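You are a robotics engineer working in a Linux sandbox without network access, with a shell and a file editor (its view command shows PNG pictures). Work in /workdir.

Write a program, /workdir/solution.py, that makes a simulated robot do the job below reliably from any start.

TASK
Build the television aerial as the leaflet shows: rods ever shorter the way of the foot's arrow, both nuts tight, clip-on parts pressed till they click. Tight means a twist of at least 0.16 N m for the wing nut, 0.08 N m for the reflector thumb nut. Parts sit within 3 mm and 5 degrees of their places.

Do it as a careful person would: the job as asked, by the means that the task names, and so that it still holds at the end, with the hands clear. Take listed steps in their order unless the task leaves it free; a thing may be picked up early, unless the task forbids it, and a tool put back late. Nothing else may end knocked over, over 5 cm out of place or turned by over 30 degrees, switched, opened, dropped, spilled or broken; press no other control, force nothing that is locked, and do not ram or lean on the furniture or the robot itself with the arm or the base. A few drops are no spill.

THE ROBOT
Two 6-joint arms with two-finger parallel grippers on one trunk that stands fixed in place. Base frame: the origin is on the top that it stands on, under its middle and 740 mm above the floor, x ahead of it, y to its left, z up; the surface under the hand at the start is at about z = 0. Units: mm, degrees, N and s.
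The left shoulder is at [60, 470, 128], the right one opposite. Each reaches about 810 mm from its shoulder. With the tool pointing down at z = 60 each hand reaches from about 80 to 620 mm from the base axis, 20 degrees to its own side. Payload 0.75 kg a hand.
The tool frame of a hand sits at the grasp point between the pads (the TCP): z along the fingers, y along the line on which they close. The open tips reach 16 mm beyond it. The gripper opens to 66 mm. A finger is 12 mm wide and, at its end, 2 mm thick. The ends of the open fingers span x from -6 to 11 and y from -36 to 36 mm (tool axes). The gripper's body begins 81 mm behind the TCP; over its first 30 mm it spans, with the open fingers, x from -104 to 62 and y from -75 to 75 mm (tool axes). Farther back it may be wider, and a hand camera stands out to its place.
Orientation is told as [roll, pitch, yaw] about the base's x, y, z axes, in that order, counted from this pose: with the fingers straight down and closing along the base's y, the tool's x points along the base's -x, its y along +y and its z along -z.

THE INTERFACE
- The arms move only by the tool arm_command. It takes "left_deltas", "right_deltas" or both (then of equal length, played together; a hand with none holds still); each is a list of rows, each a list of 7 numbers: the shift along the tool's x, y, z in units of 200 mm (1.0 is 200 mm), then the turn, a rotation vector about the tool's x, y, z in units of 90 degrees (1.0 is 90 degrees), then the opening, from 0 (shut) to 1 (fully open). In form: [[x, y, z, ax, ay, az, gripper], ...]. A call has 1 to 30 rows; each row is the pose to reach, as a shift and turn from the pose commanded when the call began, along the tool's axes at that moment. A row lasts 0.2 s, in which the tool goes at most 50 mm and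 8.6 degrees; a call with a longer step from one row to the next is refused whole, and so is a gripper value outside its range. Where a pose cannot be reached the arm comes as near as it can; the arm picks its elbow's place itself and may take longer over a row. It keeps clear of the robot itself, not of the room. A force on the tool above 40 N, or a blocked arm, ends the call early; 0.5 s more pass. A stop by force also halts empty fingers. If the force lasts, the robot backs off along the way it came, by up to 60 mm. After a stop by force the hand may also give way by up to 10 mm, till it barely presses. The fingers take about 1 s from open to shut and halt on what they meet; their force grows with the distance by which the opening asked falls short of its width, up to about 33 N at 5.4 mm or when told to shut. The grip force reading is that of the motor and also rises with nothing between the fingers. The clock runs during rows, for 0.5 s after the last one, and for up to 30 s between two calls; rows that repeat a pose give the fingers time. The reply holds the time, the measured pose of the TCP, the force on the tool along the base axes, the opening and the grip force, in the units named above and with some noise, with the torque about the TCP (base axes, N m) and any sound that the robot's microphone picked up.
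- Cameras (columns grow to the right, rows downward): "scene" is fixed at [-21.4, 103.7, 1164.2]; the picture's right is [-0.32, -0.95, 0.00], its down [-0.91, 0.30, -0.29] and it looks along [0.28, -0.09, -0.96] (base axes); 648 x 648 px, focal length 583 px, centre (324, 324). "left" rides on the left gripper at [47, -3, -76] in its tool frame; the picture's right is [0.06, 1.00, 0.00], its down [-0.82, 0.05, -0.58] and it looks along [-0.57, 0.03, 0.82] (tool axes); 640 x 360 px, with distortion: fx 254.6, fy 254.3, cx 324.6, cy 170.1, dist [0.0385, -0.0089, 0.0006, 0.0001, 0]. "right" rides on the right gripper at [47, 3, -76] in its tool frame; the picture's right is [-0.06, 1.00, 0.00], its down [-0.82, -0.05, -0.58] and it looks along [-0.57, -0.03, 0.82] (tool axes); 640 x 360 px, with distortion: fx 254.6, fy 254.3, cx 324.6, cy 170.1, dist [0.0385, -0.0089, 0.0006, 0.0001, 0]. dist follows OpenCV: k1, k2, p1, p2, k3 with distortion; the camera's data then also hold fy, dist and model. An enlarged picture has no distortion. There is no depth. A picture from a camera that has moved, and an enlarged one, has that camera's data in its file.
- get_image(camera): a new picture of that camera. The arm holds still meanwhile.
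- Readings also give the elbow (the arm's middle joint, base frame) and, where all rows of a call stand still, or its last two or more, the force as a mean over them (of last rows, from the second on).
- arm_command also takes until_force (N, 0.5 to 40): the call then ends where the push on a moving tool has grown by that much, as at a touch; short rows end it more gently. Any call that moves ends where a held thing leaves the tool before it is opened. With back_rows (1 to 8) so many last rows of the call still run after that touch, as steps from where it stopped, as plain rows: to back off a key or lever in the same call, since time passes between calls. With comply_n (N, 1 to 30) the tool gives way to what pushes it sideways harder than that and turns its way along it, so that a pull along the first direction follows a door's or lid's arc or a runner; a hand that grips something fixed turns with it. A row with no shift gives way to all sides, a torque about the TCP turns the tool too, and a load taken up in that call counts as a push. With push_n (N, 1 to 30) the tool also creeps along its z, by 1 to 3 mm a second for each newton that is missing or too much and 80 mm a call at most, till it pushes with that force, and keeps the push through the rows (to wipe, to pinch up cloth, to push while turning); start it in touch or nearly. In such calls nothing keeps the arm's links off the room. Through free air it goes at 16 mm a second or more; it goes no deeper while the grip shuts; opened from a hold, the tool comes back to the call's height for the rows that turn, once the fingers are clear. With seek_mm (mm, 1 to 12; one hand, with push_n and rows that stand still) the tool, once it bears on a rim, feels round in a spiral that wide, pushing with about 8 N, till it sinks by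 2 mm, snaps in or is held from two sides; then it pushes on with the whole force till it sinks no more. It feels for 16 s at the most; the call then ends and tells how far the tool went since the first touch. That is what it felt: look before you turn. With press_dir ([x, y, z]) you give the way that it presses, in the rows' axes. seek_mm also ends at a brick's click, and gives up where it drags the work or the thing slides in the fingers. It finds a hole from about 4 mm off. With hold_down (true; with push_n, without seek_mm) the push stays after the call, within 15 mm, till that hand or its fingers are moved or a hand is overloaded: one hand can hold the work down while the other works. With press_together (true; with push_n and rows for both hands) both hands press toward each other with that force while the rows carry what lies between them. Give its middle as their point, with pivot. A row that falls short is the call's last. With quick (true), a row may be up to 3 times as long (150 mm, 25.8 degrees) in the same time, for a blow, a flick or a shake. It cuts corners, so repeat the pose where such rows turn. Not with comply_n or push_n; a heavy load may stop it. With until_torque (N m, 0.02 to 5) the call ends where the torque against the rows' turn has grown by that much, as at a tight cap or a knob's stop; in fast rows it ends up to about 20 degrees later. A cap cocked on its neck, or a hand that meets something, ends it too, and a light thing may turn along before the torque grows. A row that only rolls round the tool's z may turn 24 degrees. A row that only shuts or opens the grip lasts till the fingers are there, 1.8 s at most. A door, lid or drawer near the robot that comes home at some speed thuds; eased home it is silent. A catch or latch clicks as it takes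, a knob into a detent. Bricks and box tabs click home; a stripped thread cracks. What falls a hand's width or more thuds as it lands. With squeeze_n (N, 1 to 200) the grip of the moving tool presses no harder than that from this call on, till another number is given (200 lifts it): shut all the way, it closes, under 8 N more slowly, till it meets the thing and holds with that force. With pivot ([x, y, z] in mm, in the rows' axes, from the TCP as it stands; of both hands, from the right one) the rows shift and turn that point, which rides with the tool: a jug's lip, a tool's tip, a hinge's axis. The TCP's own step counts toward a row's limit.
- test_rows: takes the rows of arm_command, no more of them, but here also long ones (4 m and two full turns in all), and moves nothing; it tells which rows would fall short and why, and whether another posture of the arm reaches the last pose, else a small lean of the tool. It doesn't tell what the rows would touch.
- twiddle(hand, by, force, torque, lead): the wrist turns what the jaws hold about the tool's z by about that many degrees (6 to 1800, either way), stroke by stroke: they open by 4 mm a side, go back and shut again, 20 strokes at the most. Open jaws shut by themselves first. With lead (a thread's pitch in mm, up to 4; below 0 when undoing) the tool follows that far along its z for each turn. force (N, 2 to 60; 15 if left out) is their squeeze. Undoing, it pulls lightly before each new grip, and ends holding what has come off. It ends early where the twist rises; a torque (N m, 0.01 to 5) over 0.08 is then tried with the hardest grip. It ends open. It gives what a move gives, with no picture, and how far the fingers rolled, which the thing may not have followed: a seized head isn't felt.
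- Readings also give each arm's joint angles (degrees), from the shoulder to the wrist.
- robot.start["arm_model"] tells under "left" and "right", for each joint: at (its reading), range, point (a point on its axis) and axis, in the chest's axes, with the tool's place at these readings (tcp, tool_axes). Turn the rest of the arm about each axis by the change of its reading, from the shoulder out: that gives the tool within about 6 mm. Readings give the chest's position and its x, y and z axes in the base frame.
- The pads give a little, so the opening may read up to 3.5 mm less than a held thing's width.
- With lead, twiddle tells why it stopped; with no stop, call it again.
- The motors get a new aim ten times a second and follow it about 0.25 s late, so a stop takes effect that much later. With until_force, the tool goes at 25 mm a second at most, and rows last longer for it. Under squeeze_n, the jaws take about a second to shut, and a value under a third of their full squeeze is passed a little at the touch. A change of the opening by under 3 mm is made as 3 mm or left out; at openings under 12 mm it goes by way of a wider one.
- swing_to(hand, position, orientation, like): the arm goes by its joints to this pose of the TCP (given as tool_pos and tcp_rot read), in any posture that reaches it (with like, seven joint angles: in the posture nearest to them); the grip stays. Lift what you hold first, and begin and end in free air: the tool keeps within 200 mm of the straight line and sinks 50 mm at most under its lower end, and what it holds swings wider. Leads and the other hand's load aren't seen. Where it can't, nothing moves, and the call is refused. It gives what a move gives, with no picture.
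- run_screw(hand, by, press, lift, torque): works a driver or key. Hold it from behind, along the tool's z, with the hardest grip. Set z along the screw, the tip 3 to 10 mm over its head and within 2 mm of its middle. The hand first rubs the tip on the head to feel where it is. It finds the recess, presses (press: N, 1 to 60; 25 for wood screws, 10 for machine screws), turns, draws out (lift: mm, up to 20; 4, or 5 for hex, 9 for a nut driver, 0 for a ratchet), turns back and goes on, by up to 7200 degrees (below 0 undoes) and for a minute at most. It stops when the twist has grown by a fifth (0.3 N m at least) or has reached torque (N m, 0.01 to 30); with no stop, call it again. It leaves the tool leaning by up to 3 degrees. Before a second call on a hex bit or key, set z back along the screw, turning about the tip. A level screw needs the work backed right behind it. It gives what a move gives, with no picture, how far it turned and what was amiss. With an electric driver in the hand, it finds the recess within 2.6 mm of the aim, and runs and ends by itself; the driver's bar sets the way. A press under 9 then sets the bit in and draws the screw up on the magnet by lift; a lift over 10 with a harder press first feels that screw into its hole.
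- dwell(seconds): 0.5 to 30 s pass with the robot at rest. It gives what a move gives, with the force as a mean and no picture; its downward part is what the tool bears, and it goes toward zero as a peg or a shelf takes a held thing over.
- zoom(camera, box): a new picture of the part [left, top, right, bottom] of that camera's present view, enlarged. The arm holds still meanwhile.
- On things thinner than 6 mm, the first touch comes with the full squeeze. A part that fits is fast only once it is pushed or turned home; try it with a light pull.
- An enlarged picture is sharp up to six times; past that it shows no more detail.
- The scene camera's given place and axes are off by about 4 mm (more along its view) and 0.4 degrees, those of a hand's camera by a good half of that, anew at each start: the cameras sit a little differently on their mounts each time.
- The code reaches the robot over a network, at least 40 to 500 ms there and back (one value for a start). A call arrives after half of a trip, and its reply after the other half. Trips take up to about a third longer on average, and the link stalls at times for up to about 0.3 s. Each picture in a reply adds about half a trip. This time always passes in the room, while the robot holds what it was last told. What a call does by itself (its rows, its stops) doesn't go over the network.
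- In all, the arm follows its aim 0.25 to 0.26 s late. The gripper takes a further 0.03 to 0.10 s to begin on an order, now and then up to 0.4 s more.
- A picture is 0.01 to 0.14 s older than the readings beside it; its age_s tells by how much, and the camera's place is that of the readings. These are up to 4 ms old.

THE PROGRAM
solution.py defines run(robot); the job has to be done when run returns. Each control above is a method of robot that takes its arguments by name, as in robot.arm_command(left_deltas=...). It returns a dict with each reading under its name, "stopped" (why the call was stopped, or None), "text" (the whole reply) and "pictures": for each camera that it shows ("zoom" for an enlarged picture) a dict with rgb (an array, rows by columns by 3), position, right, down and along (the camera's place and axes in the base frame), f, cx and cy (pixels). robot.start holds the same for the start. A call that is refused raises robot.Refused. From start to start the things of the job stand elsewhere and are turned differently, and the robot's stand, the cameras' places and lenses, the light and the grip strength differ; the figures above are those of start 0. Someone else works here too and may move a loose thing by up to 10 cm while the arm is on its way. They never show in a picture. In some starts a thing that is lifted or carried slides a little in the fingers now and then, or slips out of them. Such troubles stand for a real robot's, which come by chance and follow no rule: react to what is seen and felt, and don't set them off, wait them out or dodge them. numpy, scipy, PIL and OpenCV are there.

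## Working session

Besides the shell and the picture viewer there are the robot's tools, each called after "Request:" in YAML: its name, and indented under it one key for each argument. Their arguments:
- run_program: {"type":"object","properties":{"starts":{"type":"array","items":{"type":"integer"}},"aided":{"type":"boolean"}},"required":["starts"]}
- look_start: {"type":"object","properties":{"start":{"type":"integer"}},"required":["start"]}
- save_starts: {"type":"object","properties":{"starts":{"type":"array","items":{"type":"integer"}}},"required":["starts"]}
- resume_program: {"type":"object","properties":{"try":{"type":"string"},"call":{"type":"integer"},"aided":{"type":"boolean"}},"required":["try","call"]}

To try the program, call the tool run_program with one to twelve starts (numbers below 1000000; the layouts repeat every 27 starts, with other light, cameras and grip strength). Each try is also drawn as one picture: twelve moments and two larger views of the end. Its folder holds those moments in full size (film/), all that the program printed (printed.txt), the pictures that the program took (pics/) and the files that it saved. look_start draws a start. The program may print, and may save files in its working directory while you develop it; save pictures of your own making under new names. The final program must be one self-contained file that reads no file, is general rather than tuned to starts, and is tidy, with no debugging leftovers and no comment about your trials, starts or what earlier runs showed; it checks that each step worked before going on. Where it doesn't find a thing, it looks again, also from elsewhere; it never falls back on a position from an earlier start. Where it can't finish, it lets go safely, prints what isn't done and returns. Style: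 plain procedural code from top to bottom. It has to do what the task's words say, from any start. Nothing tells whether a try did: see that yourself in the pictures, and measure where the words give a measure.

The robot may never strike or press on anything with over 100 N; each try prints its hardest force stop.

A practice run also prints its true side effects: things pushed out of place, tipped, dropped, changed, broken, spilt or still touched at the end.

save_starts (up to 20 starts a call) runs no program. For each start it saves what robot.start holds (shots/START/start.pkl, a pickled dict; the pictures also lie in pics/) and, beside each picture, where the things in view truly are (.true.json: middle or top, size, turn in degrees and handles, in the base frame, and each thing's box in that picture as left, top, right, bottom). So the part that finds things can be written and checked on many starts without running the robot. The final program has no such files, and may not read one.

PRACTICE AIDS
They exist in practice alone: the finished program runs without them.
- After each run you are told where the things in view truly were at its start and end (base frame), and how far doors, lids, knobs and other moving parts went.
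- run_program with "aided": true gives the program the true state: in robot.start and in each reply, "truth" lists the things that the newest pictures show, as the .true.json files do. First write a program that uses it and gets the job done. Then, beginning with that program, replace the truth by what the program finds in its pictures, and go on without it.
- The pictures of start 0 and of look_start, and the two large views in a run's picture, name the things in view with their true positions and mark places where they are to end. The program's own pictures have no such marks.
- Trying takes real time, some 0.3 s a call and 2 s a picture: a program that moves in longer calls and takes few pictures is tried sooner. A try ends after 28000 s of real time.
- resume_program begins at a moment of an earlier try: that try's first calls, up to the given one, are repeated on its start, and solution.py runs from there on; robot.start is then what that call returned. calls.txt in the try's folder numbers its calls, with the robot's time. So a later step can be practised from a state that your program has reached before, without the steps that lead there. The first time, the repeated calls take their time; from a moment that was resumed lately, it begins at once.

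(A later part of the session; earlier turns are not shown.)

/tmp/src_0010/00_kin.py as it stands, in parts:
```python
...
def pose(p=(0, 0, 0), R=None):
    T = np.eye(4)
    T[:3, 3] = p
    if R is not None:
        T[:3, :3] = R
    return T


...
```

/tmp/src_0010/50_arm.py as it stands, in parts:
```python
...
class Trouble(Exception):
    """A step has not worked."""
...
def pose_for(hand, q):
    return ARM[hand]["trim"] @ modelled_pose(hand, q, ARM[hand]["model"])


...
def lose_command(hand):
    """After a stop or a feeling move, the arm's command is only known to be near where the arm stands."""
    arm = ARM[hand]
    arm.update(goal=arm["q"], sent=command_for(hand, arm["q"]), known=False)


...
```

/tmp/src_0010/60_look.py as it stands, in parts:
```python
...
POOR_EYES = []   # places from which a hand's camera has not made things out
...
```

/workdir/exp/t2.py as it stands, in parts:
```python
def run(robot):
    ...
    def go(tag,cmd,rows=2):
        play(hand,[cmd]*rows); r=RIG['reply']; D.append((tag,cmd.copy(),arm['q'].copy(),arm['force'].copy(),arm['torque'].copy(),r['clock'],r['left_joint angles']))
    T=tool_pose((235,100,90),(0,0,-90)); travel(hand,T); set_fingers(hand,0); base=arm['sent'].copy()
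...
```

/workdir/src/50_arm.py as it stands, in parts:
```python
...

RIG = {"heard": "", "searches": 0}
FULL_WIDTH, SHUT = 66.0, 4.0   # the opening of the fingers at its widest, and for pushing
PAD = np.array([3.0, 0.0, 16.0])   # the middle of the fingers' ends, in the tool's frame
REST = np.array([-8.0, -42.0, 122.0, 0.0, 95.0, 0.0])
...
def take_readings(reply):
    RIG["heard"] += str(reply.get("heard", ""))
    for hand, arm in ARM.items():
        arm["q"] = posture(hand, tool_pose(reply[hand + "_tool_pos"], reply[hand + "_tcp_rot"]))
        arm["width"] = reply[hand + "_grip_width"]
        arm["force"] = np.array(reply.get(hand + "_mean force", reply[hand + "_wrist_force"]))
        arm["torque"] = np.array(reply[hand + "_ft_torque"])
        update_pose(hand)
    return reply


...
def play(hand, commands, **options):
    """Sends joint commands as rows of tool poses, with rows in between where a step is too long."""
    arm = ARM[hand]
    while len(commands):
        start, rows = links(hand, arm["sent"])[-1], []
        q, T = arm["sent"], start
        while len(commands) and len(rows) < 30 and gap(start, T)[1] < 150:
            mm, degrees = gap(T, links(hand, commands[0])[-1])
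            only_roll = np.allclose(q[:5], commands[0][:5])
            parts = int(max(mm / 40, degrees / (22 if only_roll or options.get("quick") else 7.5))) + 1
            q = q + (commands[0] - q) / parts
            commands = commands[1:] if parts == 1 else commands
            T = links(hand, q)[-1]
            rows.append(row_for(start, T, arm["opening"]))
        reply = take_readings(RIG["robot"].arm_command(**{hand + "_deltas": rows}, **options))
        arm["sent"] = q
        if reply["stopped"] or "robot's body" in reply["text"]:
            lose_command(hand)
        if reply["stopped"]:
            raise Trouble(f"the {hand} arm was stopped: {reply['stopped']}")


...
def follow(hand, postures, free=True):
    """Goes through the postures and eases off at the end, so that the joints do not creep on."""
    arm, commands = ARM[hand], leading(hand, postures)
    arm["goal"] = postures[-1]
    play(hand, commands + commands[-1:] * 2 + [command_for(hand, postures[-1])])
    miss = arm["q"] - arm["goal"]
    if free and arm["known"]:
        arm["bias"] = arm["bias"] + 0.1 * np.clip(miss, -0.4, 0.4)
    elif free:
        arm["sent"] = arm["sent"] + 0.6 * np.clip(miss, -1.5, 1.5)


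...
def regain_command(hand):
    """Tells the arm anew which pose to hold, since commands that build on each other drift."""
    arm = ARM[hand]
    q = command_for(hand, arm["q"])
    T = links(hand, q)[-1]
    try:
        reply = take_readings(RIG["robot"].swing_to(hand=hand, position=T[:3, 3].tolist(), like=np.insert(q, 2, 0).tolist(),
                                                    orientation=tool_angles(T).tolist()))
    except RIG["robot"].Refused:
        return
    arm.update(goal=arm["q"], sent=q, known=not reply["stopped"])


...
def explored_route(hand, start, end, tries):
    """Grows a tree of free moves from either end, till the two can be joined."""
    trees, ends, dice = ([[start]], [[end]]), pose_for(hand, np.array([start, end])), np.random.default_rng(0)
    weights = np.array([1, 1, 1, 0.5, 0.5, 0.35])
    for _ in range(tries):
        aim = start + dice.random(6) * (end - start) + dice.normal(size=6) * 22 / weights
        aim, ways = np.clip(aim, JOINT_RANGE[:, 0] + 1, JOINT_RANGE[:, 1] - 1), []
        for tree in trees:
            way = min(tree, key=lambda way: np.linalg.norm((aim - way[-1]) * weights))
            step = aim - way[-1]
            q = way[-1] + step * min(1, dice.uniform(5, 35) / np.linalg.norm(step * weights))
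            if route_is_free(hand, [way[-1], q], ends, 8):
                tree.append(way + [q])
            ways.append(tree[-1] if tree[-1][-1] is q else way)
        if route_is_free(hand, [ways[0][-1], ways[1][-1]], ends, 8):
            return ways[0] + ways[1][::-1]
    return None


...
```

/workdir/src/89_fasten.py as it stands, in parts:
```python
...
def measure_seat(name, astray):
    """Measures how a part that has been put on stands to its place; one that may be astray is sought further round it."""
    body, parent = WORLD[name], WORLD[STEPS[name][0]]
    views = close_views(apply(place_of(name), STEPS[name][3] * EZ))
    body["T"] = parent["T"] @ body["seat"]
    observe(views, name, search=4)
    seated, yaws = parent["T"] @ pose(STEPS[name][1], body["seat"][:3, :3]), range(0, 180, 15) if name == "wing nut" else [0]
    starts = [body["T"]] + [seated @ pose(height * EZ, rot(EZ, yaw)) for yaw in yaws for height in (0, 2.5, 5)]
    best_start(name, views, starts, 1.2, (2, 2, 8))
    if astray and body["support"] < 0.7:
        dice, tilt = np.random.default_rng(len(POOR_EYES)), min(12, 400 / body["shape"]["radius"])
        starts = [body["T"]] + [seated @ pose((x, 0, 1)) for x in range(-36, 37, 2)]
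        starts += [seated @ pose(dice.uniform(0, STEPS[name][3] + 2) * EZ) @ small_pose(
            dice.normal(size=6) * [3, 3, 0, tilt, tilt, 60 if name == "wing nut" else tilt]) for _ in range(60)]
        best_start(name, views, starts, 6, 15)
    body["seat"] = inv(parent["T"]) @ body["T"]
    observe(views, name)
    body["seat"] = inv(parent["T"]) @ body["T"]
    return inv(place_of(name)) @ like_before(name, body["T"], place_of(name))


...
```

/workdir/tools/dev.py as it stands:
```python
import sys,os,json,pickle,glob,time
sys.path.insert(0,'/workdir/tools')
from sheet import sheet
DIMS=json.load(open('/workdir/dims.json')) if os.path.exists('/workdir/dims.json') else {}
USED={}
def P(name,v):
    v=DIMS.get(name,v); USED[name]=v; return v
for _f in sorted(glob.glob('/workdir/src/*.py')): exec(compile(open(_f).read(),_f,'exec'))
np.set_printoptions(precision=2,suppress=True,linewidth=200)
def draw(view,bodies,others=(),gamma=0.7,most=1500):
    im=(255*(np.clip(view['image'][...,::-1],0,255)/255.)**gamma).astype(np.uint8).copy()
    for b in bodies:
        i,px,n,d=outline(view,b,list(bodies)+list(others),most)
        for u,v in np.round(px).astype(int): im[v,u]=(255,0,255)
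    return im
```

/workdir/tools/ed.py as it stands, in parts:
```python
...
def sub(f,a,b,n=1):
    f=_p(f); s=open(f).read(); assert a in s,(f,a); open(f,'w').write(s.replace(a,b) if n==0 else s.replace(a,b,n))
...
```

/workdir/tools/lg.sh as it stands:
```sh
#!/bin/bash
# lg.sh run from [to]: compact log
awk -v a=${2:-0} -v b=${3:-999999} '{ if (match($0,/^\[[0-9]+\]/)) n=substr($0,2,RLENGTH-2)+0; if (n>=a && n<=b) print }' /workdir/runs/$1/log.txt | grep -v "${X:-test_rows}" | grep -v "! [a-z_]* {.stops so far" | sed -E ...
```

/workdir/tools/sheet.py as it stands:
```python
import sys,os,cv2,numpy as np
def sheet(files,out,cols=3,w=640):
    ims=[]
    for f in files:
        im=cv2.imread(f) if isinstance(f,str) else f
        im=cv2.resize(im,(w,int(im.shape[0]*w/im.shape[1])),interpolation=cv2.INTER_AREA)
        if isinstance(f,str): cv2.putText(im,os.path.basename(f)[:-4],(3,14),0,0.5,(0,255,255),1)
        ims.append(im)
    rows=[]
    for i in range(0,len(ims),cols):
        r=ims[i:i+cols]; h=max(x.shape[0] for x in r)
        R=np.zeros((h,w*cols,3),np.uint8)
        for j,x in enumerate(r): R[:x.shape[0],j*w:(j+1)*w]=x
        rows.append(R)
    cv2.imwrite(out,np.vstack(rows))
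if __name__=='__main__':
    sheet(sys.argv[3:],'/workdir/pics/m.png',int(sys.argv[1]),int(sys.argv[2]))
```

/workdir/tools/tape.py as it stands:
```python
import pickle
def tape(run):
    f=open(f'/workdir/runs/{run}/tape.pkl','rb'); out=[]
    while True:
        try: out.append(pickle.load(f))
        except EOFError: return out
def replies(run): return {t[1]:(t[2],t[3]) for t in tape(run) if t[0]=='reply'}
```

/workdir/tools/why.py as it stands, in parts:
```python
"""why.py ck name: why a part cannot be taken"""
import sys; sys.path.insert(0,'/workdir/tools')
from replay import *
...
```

```bash
cd /workdir; W=230 tools/lg.sh 059_start314 1270 1365 | head -90
```

```text
[1270] settle 1 calls, miss [-0.16 -0.29 -0.57] 0.2 bias [-0.04 -0.04 0.03 0.02 -0.04 -0.08] F [-0.1 0.5 0.1]
[1274] observe Q0.88 left d[0.01 0.08 0.07]/0.1 balun:0.88x853 
[1274] grip [-0.2 0.1 1. ] [-0.05 -0.39 -2.85] width 7.6
[1279] > lower_into_place left 0 4.0
[1283] observe Q0.80 left d[-0.01 -0.44 0.64]/0.2 right d[-0.49 -0.63 -0.79]/0.6 foot:0.82x549 dipole:0.92x1441 reflector:0.86x1522 boom:0.89x528 balun:0.81x1846 clamp:1.00x52 thumb nut:0.88x546 mast:0.87x236 
[1283] grip [-0.01 0.07 0.65] [-0.17 -0.24 -3.49] width 7.6
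[1284] settle 1 calls, miss [0.57 0.43 0.29] 0.1 bias [-0.03 -0.04 0.06 0.01 -0.03 -0.07] F [-0.9 0.6 -1.5]
[1285] offset balun [ 0.36 -0.17 10.21] [-0.03 0.07 0.21]
[1285] offset balun [ 0.36 -0.17 10.21] [-0.03 0.07 0.21]
[1286] offset balun [ 0.06 -0.11 3.21] [ 0.01 -0.02 0.07]
[1290] observe Q0.74 left d[-0.31 0.43 -0.12]/0.1 right d[-0.4 0.43 -0.25]/0.2 foot:0.79x599 dipole:0.93x1417 reflector:0.92x1061 boom:0.88x670 balun:0.76x870 clamp:1.00x50 thumb nut:0.90x358 mast:0.83x237 
[1290] grip [-0.21 0.06 0.87] [-0.1 -0.03 -3.44] width 7.6
[1290] offset balun [-0.06 0.09 3.02] [-0.05 -0.2 0.15]
[1290] > let_go left 21.4
[1296] observe Q0.79 left d[ 0.35 -0.25 -0.3 ]/0.1 right d[ 0.28 -0.38 0.1 ]/0.1 foot:0.96x614 dipole:0.89x1809 reflector:0.86x1584 boom:0.93x726 balun:0.82x1304 clamp:1.00x55 thumb nut:0.89x538 mast:0.78x319 moved [ 0.21 -0.03 0.
[1296] observe Q0.81 left d[ 0.1 -0.05 0.01]/0.0 right d[ 0.12 -0.08 0.02]/0.0 foot:0.96x615 dipole:0.89x1809 reflector:0.86x1584 boom:0.93x726 balun:0.82x1304 clamp:1.00x56 thumb nut:0.89x538 mast:0.77x321 moved [ 0.1 -0.04 -0.06
[1296] SEAT balun False [0.01 0.06 0.12] [ 0.28 -0.1 0.62] 0.82
[1296] checkpoint balun
[1296] > do_step lid 0
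[1296] > inspect lid
[1301] observe Q0.92 left d[0.73 0.2 1.09]/0.2 lid:0.92x862 moved [-0.25 -0.2 0.8 ]/0.5
[1301] recognise lid {'score': 1.3, 'support': 0.99, 'colour': 0.88, 'shown': 1.0} off [1. 0.8]
[1301] observe Q0.93 left d[-0.01 -0. 0.02]/0.0 lid:0.93x870 moved [-0.05 -0.04 -0.11]/0.3
[1301] < inspect True
[1301] > plan lid True
[1302] < plan leg(left w49.1/61 at [298. 268. 16.] lean 29 up 1.0 out 52 q2 -> left w49.1/61 at [370. 153. 158.] lean 30 up 1.0 out 1 q9 last True)
[1302] > pick_up lid left w49.1/61 at [298. 268. 16.] lean 29 up 1.0 out 52 q2
[1302] > explored_route left [ 6.29 6.45 107.29 32.89 87.56 68.99] [ 46.81 -20.62 150.46 -15.94 21.62 -150.2 ] 0
[1305] > explored_route left [ 6.29 6.45 107.29 32.89 87.56 68.99] [ 46.81 -20.62 150.46 -15.94 21.62 -150.2 ] 400
[1305] < explored_route [9]
[1311] observe Q1.00 left d[ 0.38 0.16 -0.15]/0.3 lid:1.00x764 moved [-0.12 -0.03 0.09]/1.2
[1313] settle 1 calls, miss [0.8 0.55 0.41] 0.2 bias [-0.05 -0.02 0.03 0.06 -0.02 -0.13] F [ 0.8 -2. -0.9]
[1314] settle 1 calls, miss [ 0.77 0.08 -0.89] 0.4 bias [-0.05 -0.02 0.03 0.06 -0.02 -0.13] F [ 0.3 -1. -0.4]
[1318] observe Q0.99 left d[-0.31 -0.24 -0.35]/0.1 lid:0.99x502 
[1318] grip [-2.42 0.07 0.72] [-0.05 -1.45 0.28] width 48.4
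[1318] > explored_route left [ 46.84 -22.57 149.34 -15.4 23.17 -150.98] [ 54.36 32.83 53.18 -17.37 118.37 -38.39] 400
[1318] < explored_route [6]
[1320] ! arm_command {'left hand out of reach, approached as far as the arm can': "row 14 (row 14: the arm would meet the robot's body; short by 11.0 mm and 4.0 degrees)"}
[1325] > lower_into_place left 0 4.0
[1329] observe Q0.86 left d[0.16 0.48 1.58]/0.3 right d[-0.8 0.62 1.2 ]/0.5 foot:0.90x439 dipole:0.84x1103 reflector:0.92x1222 lid:0.95x1084 boom:0.87x555 balun:0.81x268 clamp:0.86x188 thumb nut:0.94x374 mast:0.72x233 wing nut:0.8
[1329] grip [-2.44 0.06 0.71] [ 0. -1.52 0.3 ] width 48.4
[1331] ! arm_command {'stopped': 'stopped in row 9 (left hand): the force on the tool passed its limit at 41 N (the readings are from after the stop); the commanded pose is now the measured one', 'stops so far': '1, the hardest at
[1331] < lower_into_place TROUBLE the left arm was stopped: stopped in row 9 (left hand): the force on the tool passed its limit at 41 N (the readings are from after the stop); the commanded pose is now the measured one
[1331] < do_step TROUBLE the left arm was stopped: stopped in row 9 (left hand): the force on the tool passed its limit at 41 N (the readings are from after the stop); the commanded pose is now the measured one
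[1331] FAILED lid the left arm was stopped: stopped in row 9 (left hand): the force on the tool passed its limit at 41 N (the readings are from after the stop); the commanded pose is now the measured one
[1331] checkpoint fail102
[1332] > put_down left left w49.1/61 at [140. 0. 7.] lean 32 up 1.0 out 40 q29
[1338] > let_go left 61.1
[1340] > do_step lid 1
[1340] > take_stock
[1352] AERIAL moved [0. 0.] 0.05
[1352] > inspect lid
[1359] observe Q0.99 left d[ 2.57 -0.48 -0.98]/0.5 lid:0.99x972 moved [ 6.59 -1.23 0.09]/1.3
[1359] recognise lid {'score': 1.2, 'support': 0.99, 'colour': 0.72, 'shown': 1.0} off [6.7 1.3]
[1359] observe Q0.99 left d[-0. -0.12 0.06]/0.1 lid:0.99x972 moved [ 0.11 -0.03 -0.03]/0.1
[1359] < inspect True
```

View /workdir/runs/059_start314/film.png

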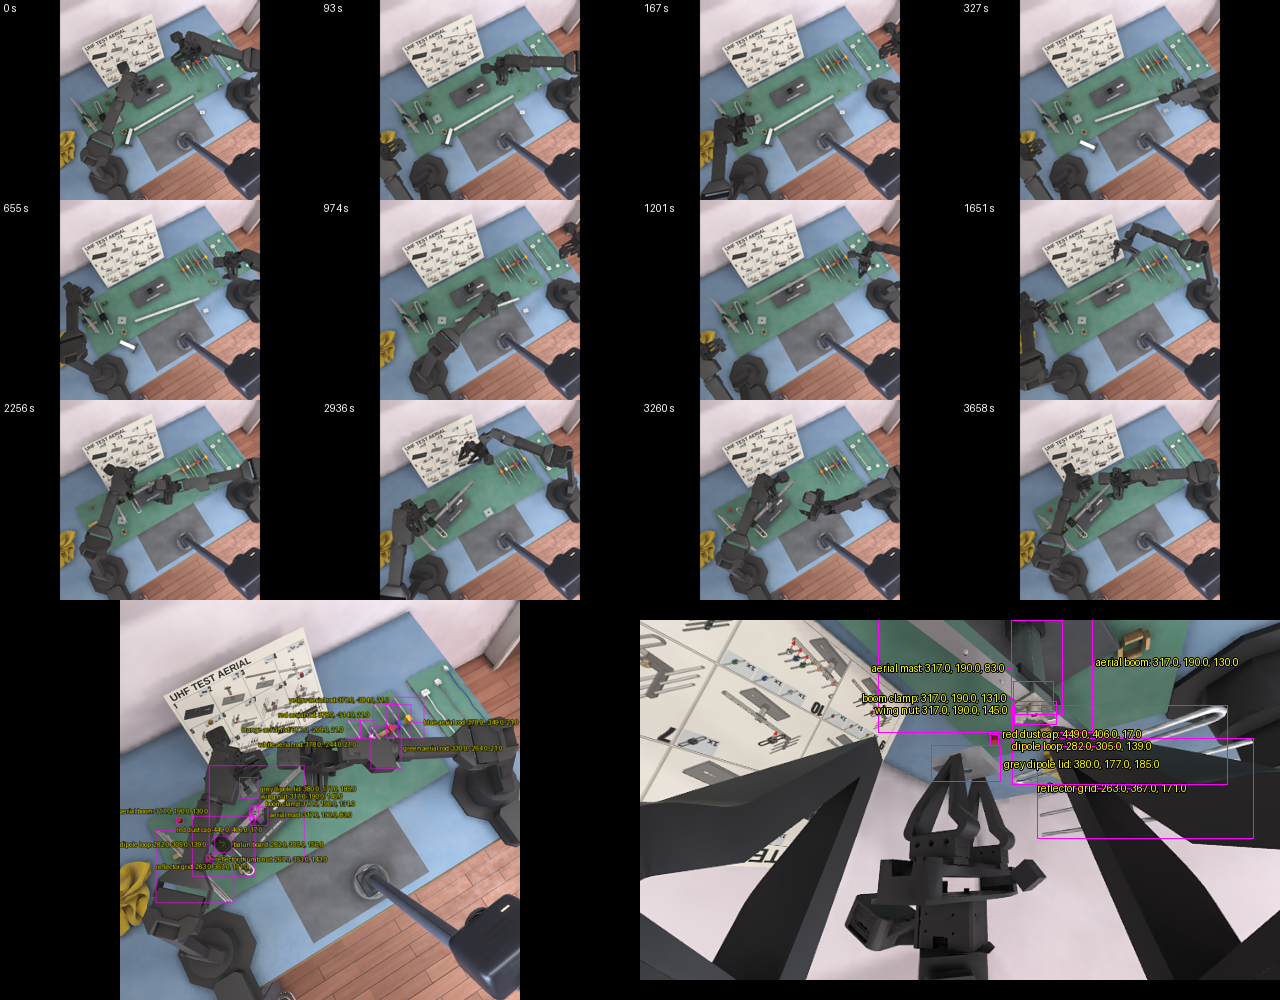

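```bash
cd /workdir; cat > /tmp/c2.py <<'E'
import sys; sys.path.insert(0,'/workdir/tools')
from replay import *
run=sys.argv[1]; R=replies(run); h=sys.argv[4]
for n in range(int(sys.argv[2]),int(sys.argv[3])):
    nm,r=R[n]
    if r and h+'_joint angles' in r and nm!='zoom': print(n,nm,r['clock'],np.delete(r[h+'_joint angles'],2),r[h+'_tool_pos'],r[h+'_grip_width'],r[h+'_wrist_force'],[(k,str(v)[:150]) for k,v in r.items() if 'reach' in k or k=='stopped' and v])
    elif nm=='swing_to': print(n,nm,r)
E
python /tmp/c2.py 059_start314 1314 1340 left; grep -c "robot's body" runs/059*/log.txt; grep -h "arm_command.*robot's body" runs/059*/log.txt | cut -c1-200
```

```text
1314 arm_command 2335.4 [  45.6   -8.7  151.   -39.8    8.5 -126.5] [283.3, 269.1, 26.1] 61.0 [0.3, -1.0, -0.4] []
1315 arm_command 2336.9 [  45.4   -8.7  150.8  -38.6    8.8 -127.7] [284.3, 269.2, 26.7] 48.4 [1.2, 1.5, 0.7] []
1316 arm_command 2341.1 [  47.2  -22.6  149.5  -16.    23.3 -150.2] [266.7, 278.8, 76.7] 48.4 [-0.6, -0.6, -0.9] []
1319 swing_to 2344.9 [  47.2  -22.6  149.5  -16.    23.1 -150. ] [267.2, 278.2, 77.4] 48.4 [1.2, -1.4, -0.2] []
1320 arm_command 2348.4 [  38.5  -28.1  146.1   -7.4   75.  -118.3] [178.9, 406.9, 86.9] 48.4 [-1.2, 0.4, -2.4] [('left hand out of reach, approached as far as the arm can', "row 14 (row 14: the arm would meet the robot's body; short by 11.0 mm and 4.0 degrees)")]
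1321 arm_command 2355.1 [  47.7    2.    33.5    3.5   92.8 -140.2] [320.5, 165.5, 546.6] 48.4 [0.3, 0.2, 4.3] []
1322 arm_command 2361.8 [ 53.6  31.2  52.2 -15.5 115.5 -44.9] [359.6, 145.6, 205.7] 48.4 [-0.6, -0.1, 0.8] []
1323 arm_command 2363.6 [ 54.1  33.1  52.3 -17.5 118.8 -38.6] [355.0, 152.1, 196.6] 48.4 [1.9, -3.0, 0.4] []
1324 swing_to 2365.0 [ 54.1  33.1  52.3 -17.5 118.8 -38.6] [355.0, 152.1, 196.7] 48.4 [0.7, -2.2, 0.7] []
1325 arm_command 2371.4 [ 54.1  33.   52.3 -17.5 118.7 -38.6] [355.0, 151.9, 197.0] 48.4 [0.3, -0.6, 0.0] []
1330 arm_command 2380.3 [  43.2  -18.8  134.6   -8.2   77.4 -100.5] [213.9, 363.7, 108.0] 48.2 [-6.1, 3.9, 12.5] []
1331 arm_command 2382.7 [ 45.9 -16.4 129.4  -8.7  80.2 -96.1] [223.1, 344.0, 123.4] 48.2 [6.4, -11.3, 10.0] [('stopped', 'stopped in row 9 (left hand): the force on the tool passed its limit at 41 N (the readings are from after the stop); the commanded pose is now the mea')]
1333 swing_to 2383.9 [ 45.9 -16.4 129.4  -8.7  80.1 -96.2] [223.1, 344.2, 123.2] 48.2 [6.5, -11.4, 10.4] []
1334 arm_command 2390.5 [ 45.9 -16.6 129.5  -8.8  80.  -96.2] [223.1, 344.4, 123.1] 48.2 [7.0, -11.9, 11.0] []
1335 swing_to 2391.9 [ 46.7 -16.8 129.1  -8.9  79.8 -96.2] [224.1, 340.5, 125.5] 48.2 [1.5, -7.3, 9.0] []
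1336 arm_command 2398.5 [ 57.9  -8.   95.5  17.3 104.5  13. ] [157.8, 206.2, 259.9] 48.2 [-1.8, 2.8, -4.7] []
1337 arm_command 2405.0 [68.2 35.8 74.8 31.3 81.9 62.5] [140.3, -6.1, 63.1] 48.2 [-1.2, 3.7, -1.2] []
1338 arm_command 2409.7 [68.1 38.5 76.8 32.  77.4 60.8] [140.3, -7.6, 29.1] 48.2 [0.5, 2.1, 7.8] []
1339 arm_command 2411.0 [68.2 38.6 76.9 31.8 77.  59.7] [141.4, -8.2, 28.0] 61.4 [-0.2, -0.5, 2.3] []
runs/059_start310/log.txt:3
runs/059_start311/log.txt:111
runs/059_start312/log.txt:72
runs/059_start313/log.txt:60
runs/059_start314/log.txt:36
runs/059_start315/log.txt:150
runs/059_start316/log.txt:2
runs/059_start317/log.txt:1
runs/059_start318/log.txt:106
runs/059_start319/log.txt:52
[1320]    ! arm_command {'left hand out of reach, approached as far as the arm can': "row 14 (row 14: the arm would meet the robot's body; short by 11.0 mm and 4.0 degrees)"}
[422]    ! arm_command {'right hand out of reach, approached as far as the arm can': "row 6 (row 6: the arm would meet the robot's body; short by 4.0 mm and 0.0 degrees)"}
[423]    ! arm_command {'right hand out of reach, approached as far as the arm can': "row 1 (row 1: the arm would meet the robot's body; short by 6.0 mm and 1.0 degrees)"}
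[668]    ! arm_command {'left hand out of reach, approached as far as the arm can': "row 6 (row 6: the arm would meet the robot's body; short by 4.0 mm and 0.0 degrees)"}
[669]    ! arm_command {'left hand out of reach, approached as far as the arm can': "row 1 (row 1: the arm would meet the robot's body; short by 6.0 mm and 1.0 degrees)"}
```

```bash
cd /workdir; python - <<'E'
import sys; sys.path.insert(0,'tools')
from ed import *
sub('50_arm','''        if reply["stopped"] or "robot's body" in reply["text"]:
            lose_command(hand)
        if reply["stopped"]:
            raise Trouble(f"the {hand} arm was stopped: {reply['stopped']}")
''','''        cause = reply["stopped"] or next((reply[key] for key in reply if "out of reach" in key), None)
        if cause:
            lose_command(hand)
            raise Trouble(f"the {hand} arm was stopped: {cause}")
''')
sub('50_arm','''    miss = arm["q"] - arm["goal"]
''','''    miss = arm["q"] - postures[-1]
''')
sub('50_arm','''    trees, ends, dice = ([[start]], [[end]]), pose_for(hand, np.array([start, end])), np.random.default_rng(0)
''','''    trees, ends = ([[start]], [[end]]), pose_for(hand, np.array([start, end]))
''')
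sub('50_arm','dice.random(6) * (end - start) + dice.normal','DICE.random(6) * (end - start) + DICE.normal')
sub('50_arm','dice.uniform(5, 35)','DICE.uniform(5, 35)')
sub('50_arm','RIG = {"heard": "", "searches": 0}\n','RIG = {"heard": "", "searches": 0}\nDICE = np.random.default_rng(0)\n')
sub('89_fasten','''        dice, tilt = np.random.default_rng(len(POOR_EYES)), min(12, 400 / body["shape"]["radius"])
''','''        tilt = min(12, 400 / body["shape"]["radius"])
''')
sub('89_fasten','pose(dice.uniform(','pose(DICE.uniform(')
sub('89_fasten','            dice.normal(size=6)','            DICE.normal(size=6)')
E
grep -hc "out of reach" runs/0[2-5]*/log.txt | sort | uniq -c; grep -h "arm_command.*out of reach" runs/0[2-5]*/log.txt | grep -v "robot's body" | cut -c1-240 | head; sed -n '/^def edge_maps/,$p' src/30_vision.py
```

```text
    121 0
      4 1
      1 17
      2 2
      2 3
      1 5
      1 6
[1122]    ! arm_command {'left hand out of reach, approached as far as the arm can': 'row 3 (row 3: joint 6 at its end (1 is at the shoulder); short by 2.0 mm and 4.0 degrees)'}
[1123]    ! arm_command {'left hand out of reach, approached as far as the arm can': 'row 1 (row 1: joint 6 at its end (1 is at the shoulder); short by 2.0 mm and 15.0 degrees)'}
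[1124]    ! arm_command {'left hand out of reach, approached as far as the arm can': 'row 1 (row 1: joint 6 at its end (1 is at the shoulder); short by 2.0 mm and 15.0 degrees)'}
[446]    ! arm_command {'left hand out of reach, approached as far as the arm can': 'row 1 (row 1: the arm is stretched; short by 0.0 mm and 3.0 degrees)'}
def edge_maps(view, shrink):
    """For eight directions, how near each pixel of the shrunk picture is to an edge with that normal."""
    if ("edges", shrink) not in view:
        image = cv2.resize(view["image"], None, fx=1 / shrink, fy=1 / shrink, interpolation=cv2.INTER_AREA)
        level = 8 * (cv2.blur(image, (3, 3)).mean(2) + 30)
        gx, gy = cv2.Sobel(image, cv2.CV_32F, 1, 0), cv2.Sobel(image, cv2.CV_32F, 0, 1)
        c, s = (gx * gx - gy * gy).sum(2) / level ** 2, 2 * (gx * gy).sum(2) / level ** 2
        power = np.hypot(c, s) + 1e-9
        strength = power / (power + (2.5 * view["faint"] * shrink ** 0.5) ** 2)
        strength *= power / cv2.dilate(power, np.ones((3, 3)))
        maps = []
        for angle in np.arange(8) * np.pi / 4:
            response = strength * np.maximum((c * float(np.cos(angle)) + s * float(np.sin(angle))) / power, 0) ** 2
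            near = np.maximum(response, 0.8 * cv2.dilate(response, np.ones((3, 3))))
            maps.append(np.maximum(near, 0.45 * cv2.dilate(response, np.ones((5, 5)))))
        view["edges", shrink] = np.array(maps, np.float32)
    return view["edges", shrink]


def slide_scores(maps, layers, pixels, reach, size):
    """The mean of the maps under the pixels, for every shift of up to reach pixels."""
    total = np.zeros((2 * reach + 1, 2 * reach + 1), np.float32)
    width, height = map(int, size)
    for layer, (u, v) in zip(layers.tolist(), np.round(pixels).astype(int).tolist()):
        u0, v0, u1, v1 = max(u - reach, 0), max(v - reach, 0), min(u + reach + 1, width), min(v + reach + 1, height)
        if u1 > u0 and v1 > v0:
            total[v0 - v + reach:v1 - v + reach, u0 - u + reach:u1 - u + reach] += maps[layer][v0:v1, u0:u1]
    return total / max(len(pixels), 1)


def directions(normals):
    return np.round(np.arctan2(normals[:, 1], normals[:, 0]) * 8 / np.pi).astype(int) % 8


def best_shift(view, pixels, normals, reach):
    """The shift of up to reach pixels that lays the samples on edges best."""
    shrink = 2 if reach < 40 else 3 if reach < 90 else 4
    small = int(reach / shrink) + 1
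    maps = edge_maps(view, shrink)
    scores = slide_scores(maps, directions(normals), (pixels + 0.5) / shrink - 0.5, small, maps.shape[:0:-1])
    steps = np.arange(-small, small + 1)
    scores -= 0.06 * np.hypot(*np.meshgrid(steps, steps)) / small
    v, u = np.unravel_index(np.argmax(scores), scores.shape)
    return np.array([steps[u], steps[v]]) * shrink


def cross_matrix(v):
    return np.array([[0, -v[2], v[1]], [v[2], 0, -v[0]], [-v[1], v[0], 0]])


def tie(a, b, mm, degrees, relative=None):
    """What is known beforehand: b stays at its pose relative to a (or to the room) within so much."""
    if relative is None:
        relative = b["T"].copy() if a is None else inv(a["T"]) @ b["T"]
    return a, b, relative, 1 / np.concatenate([np.broadcast_to(mm, 3), np.radians(np.broadcast_to(degrees, 3))])


def solve_poses(matches, ties, free, blur):
    """One Gauss-Newton step on the free poses; edges count by how near they are, on the scale blur."""
    slot = {id(node): slice(6 * i, 6 * i + 6) for i, node in enumerate(free)}
    H, g = 1e-9 * np.eye(6 * len(free)), np.zeros(6 * len(free))

    def add(terms, residual, weight):
        terms = [(slot[id(node)], J) for node, J in terms if id(node) in slot]
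        for rows, J in terms:
            g[rows] += J.T @ (weight * residual)
            for columns, K in terms:
                H[rows, columns] += J.T @ (weight[:, None] * K)

    for m in matches:
        view, body, normals = m["view"], m["body"], m["normals"]
        M = inv(view["camera"]["T"]) @ body["T"]
        local = apply(M, m["points"])
        scale = view["f"] / local[:, 2]
        miss = np.sum(project(view, local) * normals, 1)[:, None] - m["at"]
        sigma = np.hypot(0.6, body["shape"]["haze"][m["index"]] * scale)
        off = miss if m["guide"] is None else m["guide"][:, None] - m["at"]
        odds = m["strength"] * np.exp(-0.5 * (off / np.maximum(sigma, blur * m["reach"])[:, None]) ** 2)
        residual = np.sum(odds * miss, 1) / (odds.sum(1) + 1e-9)
        m.update(guide=None, weight=odds.sum(1) / (odds.sum(1) + 0.15))
        G = scale[:, None] * np.column_stack([normals, -np.sum(normals * local[:, :2], 1) / local[:, 2]])
        B = G @ M[:3, :3]
        weight = m["weight"] / (9 * np.maximum(sigma, 0.5 * blur * m["reach"]) ** 2)
        add([(body, np.hstack([B, np.cross(m["points"], B)])), (view["camera"], np.hstack([-G, np.cross(G, local)]))],
            residual, weight)
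    for a, b, relative, stiffness in ties:
        error = inv(relative if a is None else a["T"] @ relative) @ b["T"]
        back = inv(relative)
        R = back[:3, :3]
        lever = np.block([[R, cross_matrix(back[:3, 3]) @ R], [np.zeros((3, 3)), R]])
        add([(b, np.eye(6)), (a, -lever)], np.concatenate([error[:3, 3], rotvec(error)]), stiffness ** 2)
    step = -np.linalg.solve(H, g)
    for node in free:
        d = step[slot[id(node)]]
        node["T"] = node["T"] @ pose(d[:3], cv2.Rodrigues(d[3:])[0])
    return H


def outlines(views, bodies, others, most, search):
    """Each body's outline in each view, slid by up to search mm onto the edges there; a "group" slides as one."""
    for view in views:
        groups = {}
        for body in bodies:
            line = outline(view, body, others, most)
            if len(line[0]) >= 8:
                groups.setdefault(body.get("group", id(body)), []).append((body, *line))
        for group in groups.values():
            pixels, normals, depths = (np.concatenate([line[k] for line in group]) for k in (2, 3, 4))
            shift = best_shift(view, pixels, normals, search * view["f"] / np.median(depths)) if search else 0
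            for body, index, pixels, normals, depths in group:
                yield view, body, index, pixels + shift, normals, np.max(body["shape"]["haze"][index] * view["f"] / depths)


def support(matches):
    """Which share of the edges has been found, where the few across a long thing count as much as the many along it."""
    found, counts = np.zeros((2, len(matches), 6))
    for i, m in enumerate(matches):
        sector = np.round(np.arctan2(m["normals"][:, 1], m["normals"][:, 0]) * 6 / np.pi).astype(int) % 6
        found[i], counts[i] = np.bincount(sector, m["weight"] > 0.5, 6), np.bincount(sector, minlength=6)
    return np.sum(found / (counts + 12)) / (np.sum(counts / (counts + 12)) + 1e-6)


def fit(views, bodies, free, ties, others=(), search=0.0, rounds=(10, 5, 3), most=300):
    """Moves the free bodies and cameras till the bodies' edges lie on the pictures' edges.

    Notes in each body which share of its edges was "matched", out of how many "seen", and their "support"."""
    others = list(others) + [b for b in bodies if not any(b is o for o in others)]
    for turn, reach in enumerate(rounds):
        matches = []
        for view, body, index, pixels, normals, haze in outlines(views, bodies, others, most, search * (turn == 0)):
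            offsets, strength = edges_across(view, pixels, normals, max(reach, min(int(2 * haze) + 2, 10)))
            guide = np.sum(pixels * normals, 1)
            matches.append({"view": view, "body": body, "points": body["shape"]["points"][index], "index": index,
                            "normals": normals, "at": guide[:, None] + offsets, "strength": strength,
                            "guide": guide, "reach": reach})
        for blur in (0.5, 0.4, 0.3, 0.2):
            information = solve_poses(matches, ties, free, blur)
    for body in bodies:
        own = [m for m in matches if m["body"] is body]
        weights = np.concatenate([m["weight"] for m in own] + [[]])
        body.update(seen=len(weights), matched=np.sum(weights > 0.5) / max(len(weights), 1), support=support(own))
    return information, matches
```

```bash
cd /workdir; grep -n "WRONG\|FAILED\|STUCK\|> shove" runs/059*/log.txt | cut -c1-200; W=200 tools/lg.sh 059_start313 790 912 | head -70
```

```text
runs/059_start310/log.txt:71:[178] FAILED thumb nut the thumb nut does not lie as it did
runs/059_start310/log.txt:204:[428] WRONG job red off [-1.24  0.16  5.41] tilt 130 90 [270.0, -246.0, 15.0] 1.04
runs/059_start311/log.txt:108:[257] FAILED wing nut the right arm was stopped: stopped in row 1 (right hand): the force on the tool passed its limit at 40 N (the readings are from after the stop); the
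runs/059_start311/log.txt:150:[304] FAILED wing nut the right arm was stopped: stopped in row 4 (right hand): the held thing left the tool; the commanded pose is now the measured one
runs/059_start311/log.txt:235:[426] FAILED wing nut the right arm was stopped: stopped in row 3 (right hand): the force on the tool passed its limit at 40 N (the readings are from after the stop); the
runs/059_start311/log.txt:240:[428] STUCK 0 wing nut
runs/059_start311/log.txt:756:[907] FAILED wing nut the wing nut is not in the fingers
runs/059_start312/log.txt:7:[76] WRONG lap0 boom off [ 0.55 -0.65 13.48] tilt 10 0 [197.0, 209.0, 20.0] 0.93
runs/059_start312/log.txt:442:[889] FAILED wing nut the wing nut is not in the fingers
runs/059_start313/log.txt:282:[586] WRONG job wing nut off [ -50.02 -142.28    9.71] tilt 4 84 [250.0, -464.0, 7.0] 1.12
runs/059_start313/log.txt:419:[835] FAILED wing nut the fingers do not get to the wing nut
runs/059_start313/log.txt:436:[861] FAILED wing nut there is no room for the fingers at the wing nut
runs/059_start313/log.txt:452:[882] FAILED wing nut there is no room for the fingers at the wing nut
runs/059_start313/log.txt:470:[911] FAILED wing nut the fingers do not get to the wing nut
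runs/059_start313/log.txt:487:[936] FAILED wing nut there is no room for the fingers at the wing nut
runs/059_start313/log.txt:505:[965] FAILED wing nut the fingers do not get to the wing nut
runs/059_start313/log.txt:524:[997] FAILED wing nut the fingers do not get to the wing nut
runs/059_start313/log.txt:541:[1021] FAILED wing nut there is no room for the fingers at the wing nut
runs/059_start313/log.txt:559:[1050] FAILED wing nut the fingers do not get to the wing nut
runs/059_start314/log.txt:301:[640] FAILED wing nut the wing nut is not in the fingers
runs/059_start314/log.txt:587:[1331] FAILED lid the left arm was stopped: stopped in row 9 (left hand): the force on the tool passed its limit at 41 N (the readings are from after the stop); the comma
runs/059_start314/log.txt:678:[1446] FAILED lid the lid and its place are not to be made out
runs/059_start314/log.txt:753:[1525] FAILED lid the lid and its place are not to be made out
runs/059_start314/log.txt:831:[1607] FAILED lid the lid and its place are not to be made out
runs/059_start314/log.txt:908:[1690] FAILED lid the lid and its place are not to be made out
runs/059_start314/log.txt:989:[1779] FAILED lid the lid and its place are not to be made out
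runs/059_start314/log.txt:1071:[1866] FAILED lid the lid and its place are not to be made out
runs/059_start314/log.txt:1148:[1947] FAILED lid the lid and its place are not to be made out
runs/059_start315/log.txt:96:[225] FAILED wing nut the wing nut is not in the fingers
runs/059_start315/log.txt:753:[1525] FAILED lid the left arm was stopped: stopped in row 10 (left hand): the held thing left the tool; the commanded pose is now the measured one
runs/059_start317/log.txt:37:[113] FAILED clamp the clamp does not lie as it did
runs/059_start318/log.txt:372:[645] WRONG job boom off [ 6.09 41.04  0.3 ] tilt 6 0 [229.0, 108.0, 20.0] 1.06
runs/059_start318/log.txt:373:[645] WRONG job red off [-0.3   2.03 14.1 ] tilt 168 0 [135.0, -111.0, 13.0] 0.94
runs/059_start319/log.txt:323:[598] WRONG job orange off [-5.84  2.47 -2.  ] tilt 30 90 [246.0, -504.0, 15.0] 1.03
runs/059_start319/log.txt:464:[808] FAILED wing nut the fingers do not get to the wing nut
[793] NOWHERE go_and_look right
[814] > inspect wing nut
[819] observe Q0.95 right d[0.52 1.43 2.49]/0.7 wing nut:0.95x452 moved [ 1.6 -0.23 3.66]/4.9
[819] recognise wing nut {'score': 1.21, 'support': 0.99, 'colour': 0.8, 'shown': 1.0} off [1.2 2.7]
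[819] observe Q0.95 right d[-0.01 0.02 -0.05]/0.0 wing nut:0.95x510 moved [1.51 1.39 4.33]/0.1
[819] < inspect True
[820] > plan wing nut True
[823] < plan leg(right w35.5/48 at [ 250. -461. 11.] lean 16 up 0.1 out 40 q22 -> right w35.5/48 at [110. 150. 0.] lean 50 up 1.0 out 40 q18 last False)
[823] > pick_up wing nut right w35.5/48 at [ 250. -461. 11.] lean 16 up 0.1 out 40 q22
[827] observe Q0.90 right d[-0.1 0.73 1.83]/1.0 wing nut:0.90x532 moved [-0.93 -0.45 -1.87]/2.6
[829] settle 1 calls, miss [-0.69 0.37 -1.28] 0.2 bias [-0.01 0.03 0.02 -0.05 -0.04 -0.01] F [ 1. -1.3 -1.3]
[835] settle 6 calls, miss [ 0.06 0.92 -3.08] 0.4 bias [-0.01 0.03 0.02 -0.05 -0.04 -0.01] F [ 0.3 0.3 10.5]
[835] < pick_up TROUBLE the fingers do not get to the wing nut
[835] < do_step TROUBLE the fingers do not get to the wing nut
[835] FAILED wing nut the fingers do not get to the wing nut
[835] checkpoint fail101
[835] > let_go right 52.4
[837] > do_step wing nut 1
[837] > take_stock
[847] AERIAL moved [1.6 0.1] 0.33
[847] > inspect wing nut
[853] observe Q0.95 right d[0.79 1.21 3.42]/0.7 wing nut:0.95x452 moved [1.4 0.03 2.65]/2.5
[853] recognise wing nut {'score': 1.24, 'support': 0.99, 'colour': 0.8, 'shown': 1.0} off [2.4 2.8]
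[853] observe Q0.96 right d[-0.21 0.06 -0.4 ]/0.1 wing nut:0.96x452 moved [1.32 1.3 4.07]/0.2
[853] < inspect True
[854] > plan wing nut True
[857] < plan leg(right w35.5/48 at [ 250. -461. 11.] lean 33 up 0.1 out 40 q30 -> right w35.5/48 at [110. 150. 0.] lean 40 up 1.0 out 40 q18 last False)
[857] > pick_up wing nut right w35.5/48 at [ 250. -461. 11.] lean 33 up 0.1 out 40 q30
[861] observe Q0.84 right d[0.05 0.29 1.67]/0.8 wing nut:0.84x608 moved [-1.08 -0.01 -3.35]/2.1
[861] < pick_up TROUBLE there is no room for the fingers at the wing nut
[861] < do_step TROUBLE there is no room for the fingers at the wing nut
[861] FAILED wing nut there is no room for the fingers at the wing nut
[861] checkpoint fail102
[861] > do_step wing nut 2
[861] > take_stock
[869] AERIAL moved [0. 0.] 0.34
[869] > inspect wing nut
[874] observe Q0.96 right d[0.79 0.95 3.43]/0.7 wing nut:0.96x452 moved [1.24 0.07 3.67]/2.2
[874] recognise wing nut {'score': 1.21, 'support': 0.99, 'colour': 0.8, 'shown': 1.0} off [1.7 3.3]
[874] observe Q0.95 right d[-0.02 -0.01 -0.06]/0.0 wing nut:0.95x510 moved [1.88 1.68 5.34]/0.2
[874] < inspect True
[875] > plan wing nut True
[878] < plan leg(right w35.5/48 at [ 250. -461. 12.] lean 36 up 0.1 out 40 q29 -> right w35.5/48 at [110. 150. 0.] lean 40 up 1.0 out 40 q18 last False)
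[878] > pick_up wing nut right w35.5/48 at [ 250. -461. 12.] lean 36 up 0.1 out 40 q29
[882] observe Q0.87 right d[-1.06 0.02 -0.49]/0.3 wing nut:0.87x610 moved [-2.16 0.12 -5.13]/2.2
[882] < pick_up TROUBLE there is no room for the fingers at the wing nut
[882] < do_step TROUBLE there is no room for the fingers at the wing nut
[882] FAILED wing nut there is no room for the fingers at the wing nut
[882] checkpoint fail103
[882] > do_step wing nut 3
[882] > take_stock
[890] AERIAL moved [0. 0.] 0.37
[890] > inspect wing nut
[895] observe Q0.94 right d[0.81 1.09 3.2 ]/0.7 wing nut:0.94x372 moved [ 2.05 -0.45 4.54]/3.0
[895] recognise wing nut {'score': 1.21, 'support': 0.99, 'colour': 0.8, 'shown': 1.0} off [1.8 1.9]
[895] observe Q0.96 right d[ 0.08 -0.09 0.18]/0.1 wing nut:0.96x510 moved [1.96 1.67 5.37]/0.2
[895] < inspect True
[896] > plan wing nut True
[899] < plan leg(right w35.5/48 at [ 250. -461. 12.] lean 28 up 0.1 out 40 q29 -> right w35.5/48 at [110. 150. 0.] lean 50 up 1.0 out 40 q22 last False)
[899] > pick_up wing nut right w35.5/48 at [ 250. -461. 12.] lean 28 up 0.1 out 40 q29
[903] observe Q0.89 right d[ 1.96 -0.32 3.14]/0.5 wing nut:0.89x588 moved [ 0.75 -0.72 -2.24]/3.1
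[905] settle 1 calls, miss [-0. 0.87 -1. ] 0.2 bias [ 0.01 -0.01 0.06 -0.06 -0.11 -0.02] F [ 1.6 -1. -1.4]
[911] settle 6 calls, miss [-0.3 1.07 -4.81] 1.0 bias [ 0.01 -0.01 0.06 -0.06 -0.11 -0.02] F [ 0.4 -1.3 11.9]
[911] < pick_up TROUBLE the fingers do not get to the wing nut
[911] < do_step TROUBLE the fingers do not get to the wing nut
[911] FAILED wing nut the fingers do not get to the wing nut
[911] checkpoint fail104
[911] > let_go right 51.1
```

```bash
cd /workdir; python tools/sheet.py 1 1280 runs/059_start313/o0819.jpg runs/059_start313/o0827.jpg runs/059_start313/o0861.jpg; grep "TRUTH job" runs/059_start313/log.txt | cut -c1-900; grep -n "wing nut" runs/059_start313/log.txt | head -30 | cut -c1-200
```

```text
[586] TRUTH job {'boom': ([172.0, -34.0, 20.0], -83.0, 0), 'clamp': ([82.0, -245.0, 6.0], -163.0, 0), 'reflector': ([395.0, 430.0, 58.0], -92.0, 0), 'balun': ([438.0, 219.0, 24.0], -35.0, 0), 'mast': ([163.0, 298.0, 17.0], 168.0, 86), 'wing nut': ([250.0, -464.0, 7.0], 25.0, 84), 'red': ([385.0, -330.0, 21.0], -90.0, 0), 'orange': ([226.0, 3.0, 21.0], -180.0, 0), 'yellow': ([385.0, -400.0, 21.0], -90.0, 0), 'green': ([264.0, -223.0, 21.0], -156.0, 0), 'blue': ([385.0, -365.0, 21.0], -90.0, 0), 'white': ([216.0, -328.0, 15.0], -103.0, 90), 'thumb nut': ([222.0, -292.0, 15.0], -90.0, 0), 'dipole': ([360.0, 350.0, 26.0], -90.0, 0), 'lid': ([320.0, 268.0, 13.0], -10.0, 0), 'cap': ([528.0, 246.0, 9.0], 110.0, 0)}
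4:[57] TRUTH lap0 {'boom': ([172.0, -34.0, 20.0], -83.0, 0), 'clamp': ([141.0, -318.0, 6.0], -117.0, 0), 'reflector': ([360.0, 425.0, 58.0], -90.0, 0), 'balun': ([523.0, 374.0, 21.0], 75.0, 15), 'mast
49:[124] > inspect wing nut
50:[129]   observe Q0.91  right d[ 0.23 -0.28 -0.07]/0.3 wing nut:0.91x468 moved [0.09 0.47 0.95]/2.3
51:[129]   recognise wing nut {'score': 1.17, 'support': 0.87, 'colour': 0.86, 'shown': 1.0} off [1.  2.3]
52:[129]   observe Q0.91  right d[-0.    0.02  0.05]/0.0 wing nut:0.91x468 moved [-0.3  -0.25  0.8 ]/0.2
54:[140] > plan wing nut True
56:[142] > pick_up wing nut right w35.5/48 at [ 234. -407.   16.] lean 41 up -0.0 out 40 q13
57:[146]   observe Q0.84  right d[-1.21  0.04 -0.25]/0.2 wing nut:0.84x558 moved [-0.54  0.72 -0.23]/1.0
60:[158]   observe Q0.90  right d[-0.2   0.09 -0.43]/0.4 wing nut:0.90x490 
64:[164] TOSSED wing nut [ 252.96 -468.01    7.26] [-0.34  0.94  0.04]
65:[164] > inspect wing nut
66:[170]   observe Q0.90  right d[2.24 0.85 2.58]/1.0 wing nut:0.90x496 moved [-2.   -1.23  1.8 ]/7.0
67:[170]   recognise wing nut {'score': 1.1, 'support': 0.84, 'colour': 0.76, 'shown': 1.0} off [2.8 5.1]
68:[170]   observe Q0.89  right d[-0.02 -0.01 -0.  ]/0.0 wing nut:0.89x500 moved [0.42 0.35 1.27]/5.5
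277:[521] > search ['wing nut', 'orange']
281:[586] TRUTH job {'boom': ([172.0, -34.0, 20.0], -83.0, 0), 'clamp': ([82.0, -245.0, 6.0], -163.0, 0), 'reflector': ([395.0, 430.0, 58.0], -92.0, 0), 'balun': ([438.0, 219.0, 24.0], -35.0, 0), 'mas
282:[586] WRONG job wing nut off [ -50.02 -142.28    9.71] tilt 4 84 [250.0, -464.0, 7.0] 1.12
397:[764] > do_step wing nut 0
398:[764] > inspect wing nut
399:[770]   observe Q0.51 46/51/38/51 right d[0.39 0.67 1.34]/0.1 wing nut:0.51x396 moved [ 0.93  0.34 -0.41]/5.9
400:[770]   recognise wing nut {'score': 0.62, 'support': 0.43, 'colour': 0.46, 'shown': 1.0} off [  7.1 154.3]
401:[770]   observe Q0.42 41/34/42/41 right d[-0.22 -0.06 -0.37]/0.1 wing nut:0.42x578 moved [-0.31 -0.08 -0.27]/2.5
403:[770] > search ['wing nut']
406:[814] > inspect wing nut
407:[819]   observe Q0.95  right d[0.52 1.43 2.49]/0.7 wing nut:0.95x452 moved [ 1.6  -0.23  3.66]/4.9
408:[819]   recognise wing nut {'score': 1.21, 'support': 0.99, 'colour': 0.8, 'shown': 1.0} off [1.2 2.7]
409:[819]   observe Q0.95  right d[-0.01  0.02 -0.05]/0.0 wing nut:0.95x510 moved [1.51 1.39 4.33]/0.1
411:[820] > plan wing nut True
413:[823] > pick_up wing nut right w35.5/48 at [ 250. -461.   11.] lean 16 up 0.1 out 40 q22
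414:[827]   observe Q0.90  right d[-0.1   0.73  1.83]/1.0 wing nut:0.90x532 moved [-0.93 -0.45 -1.87]/2.6
```

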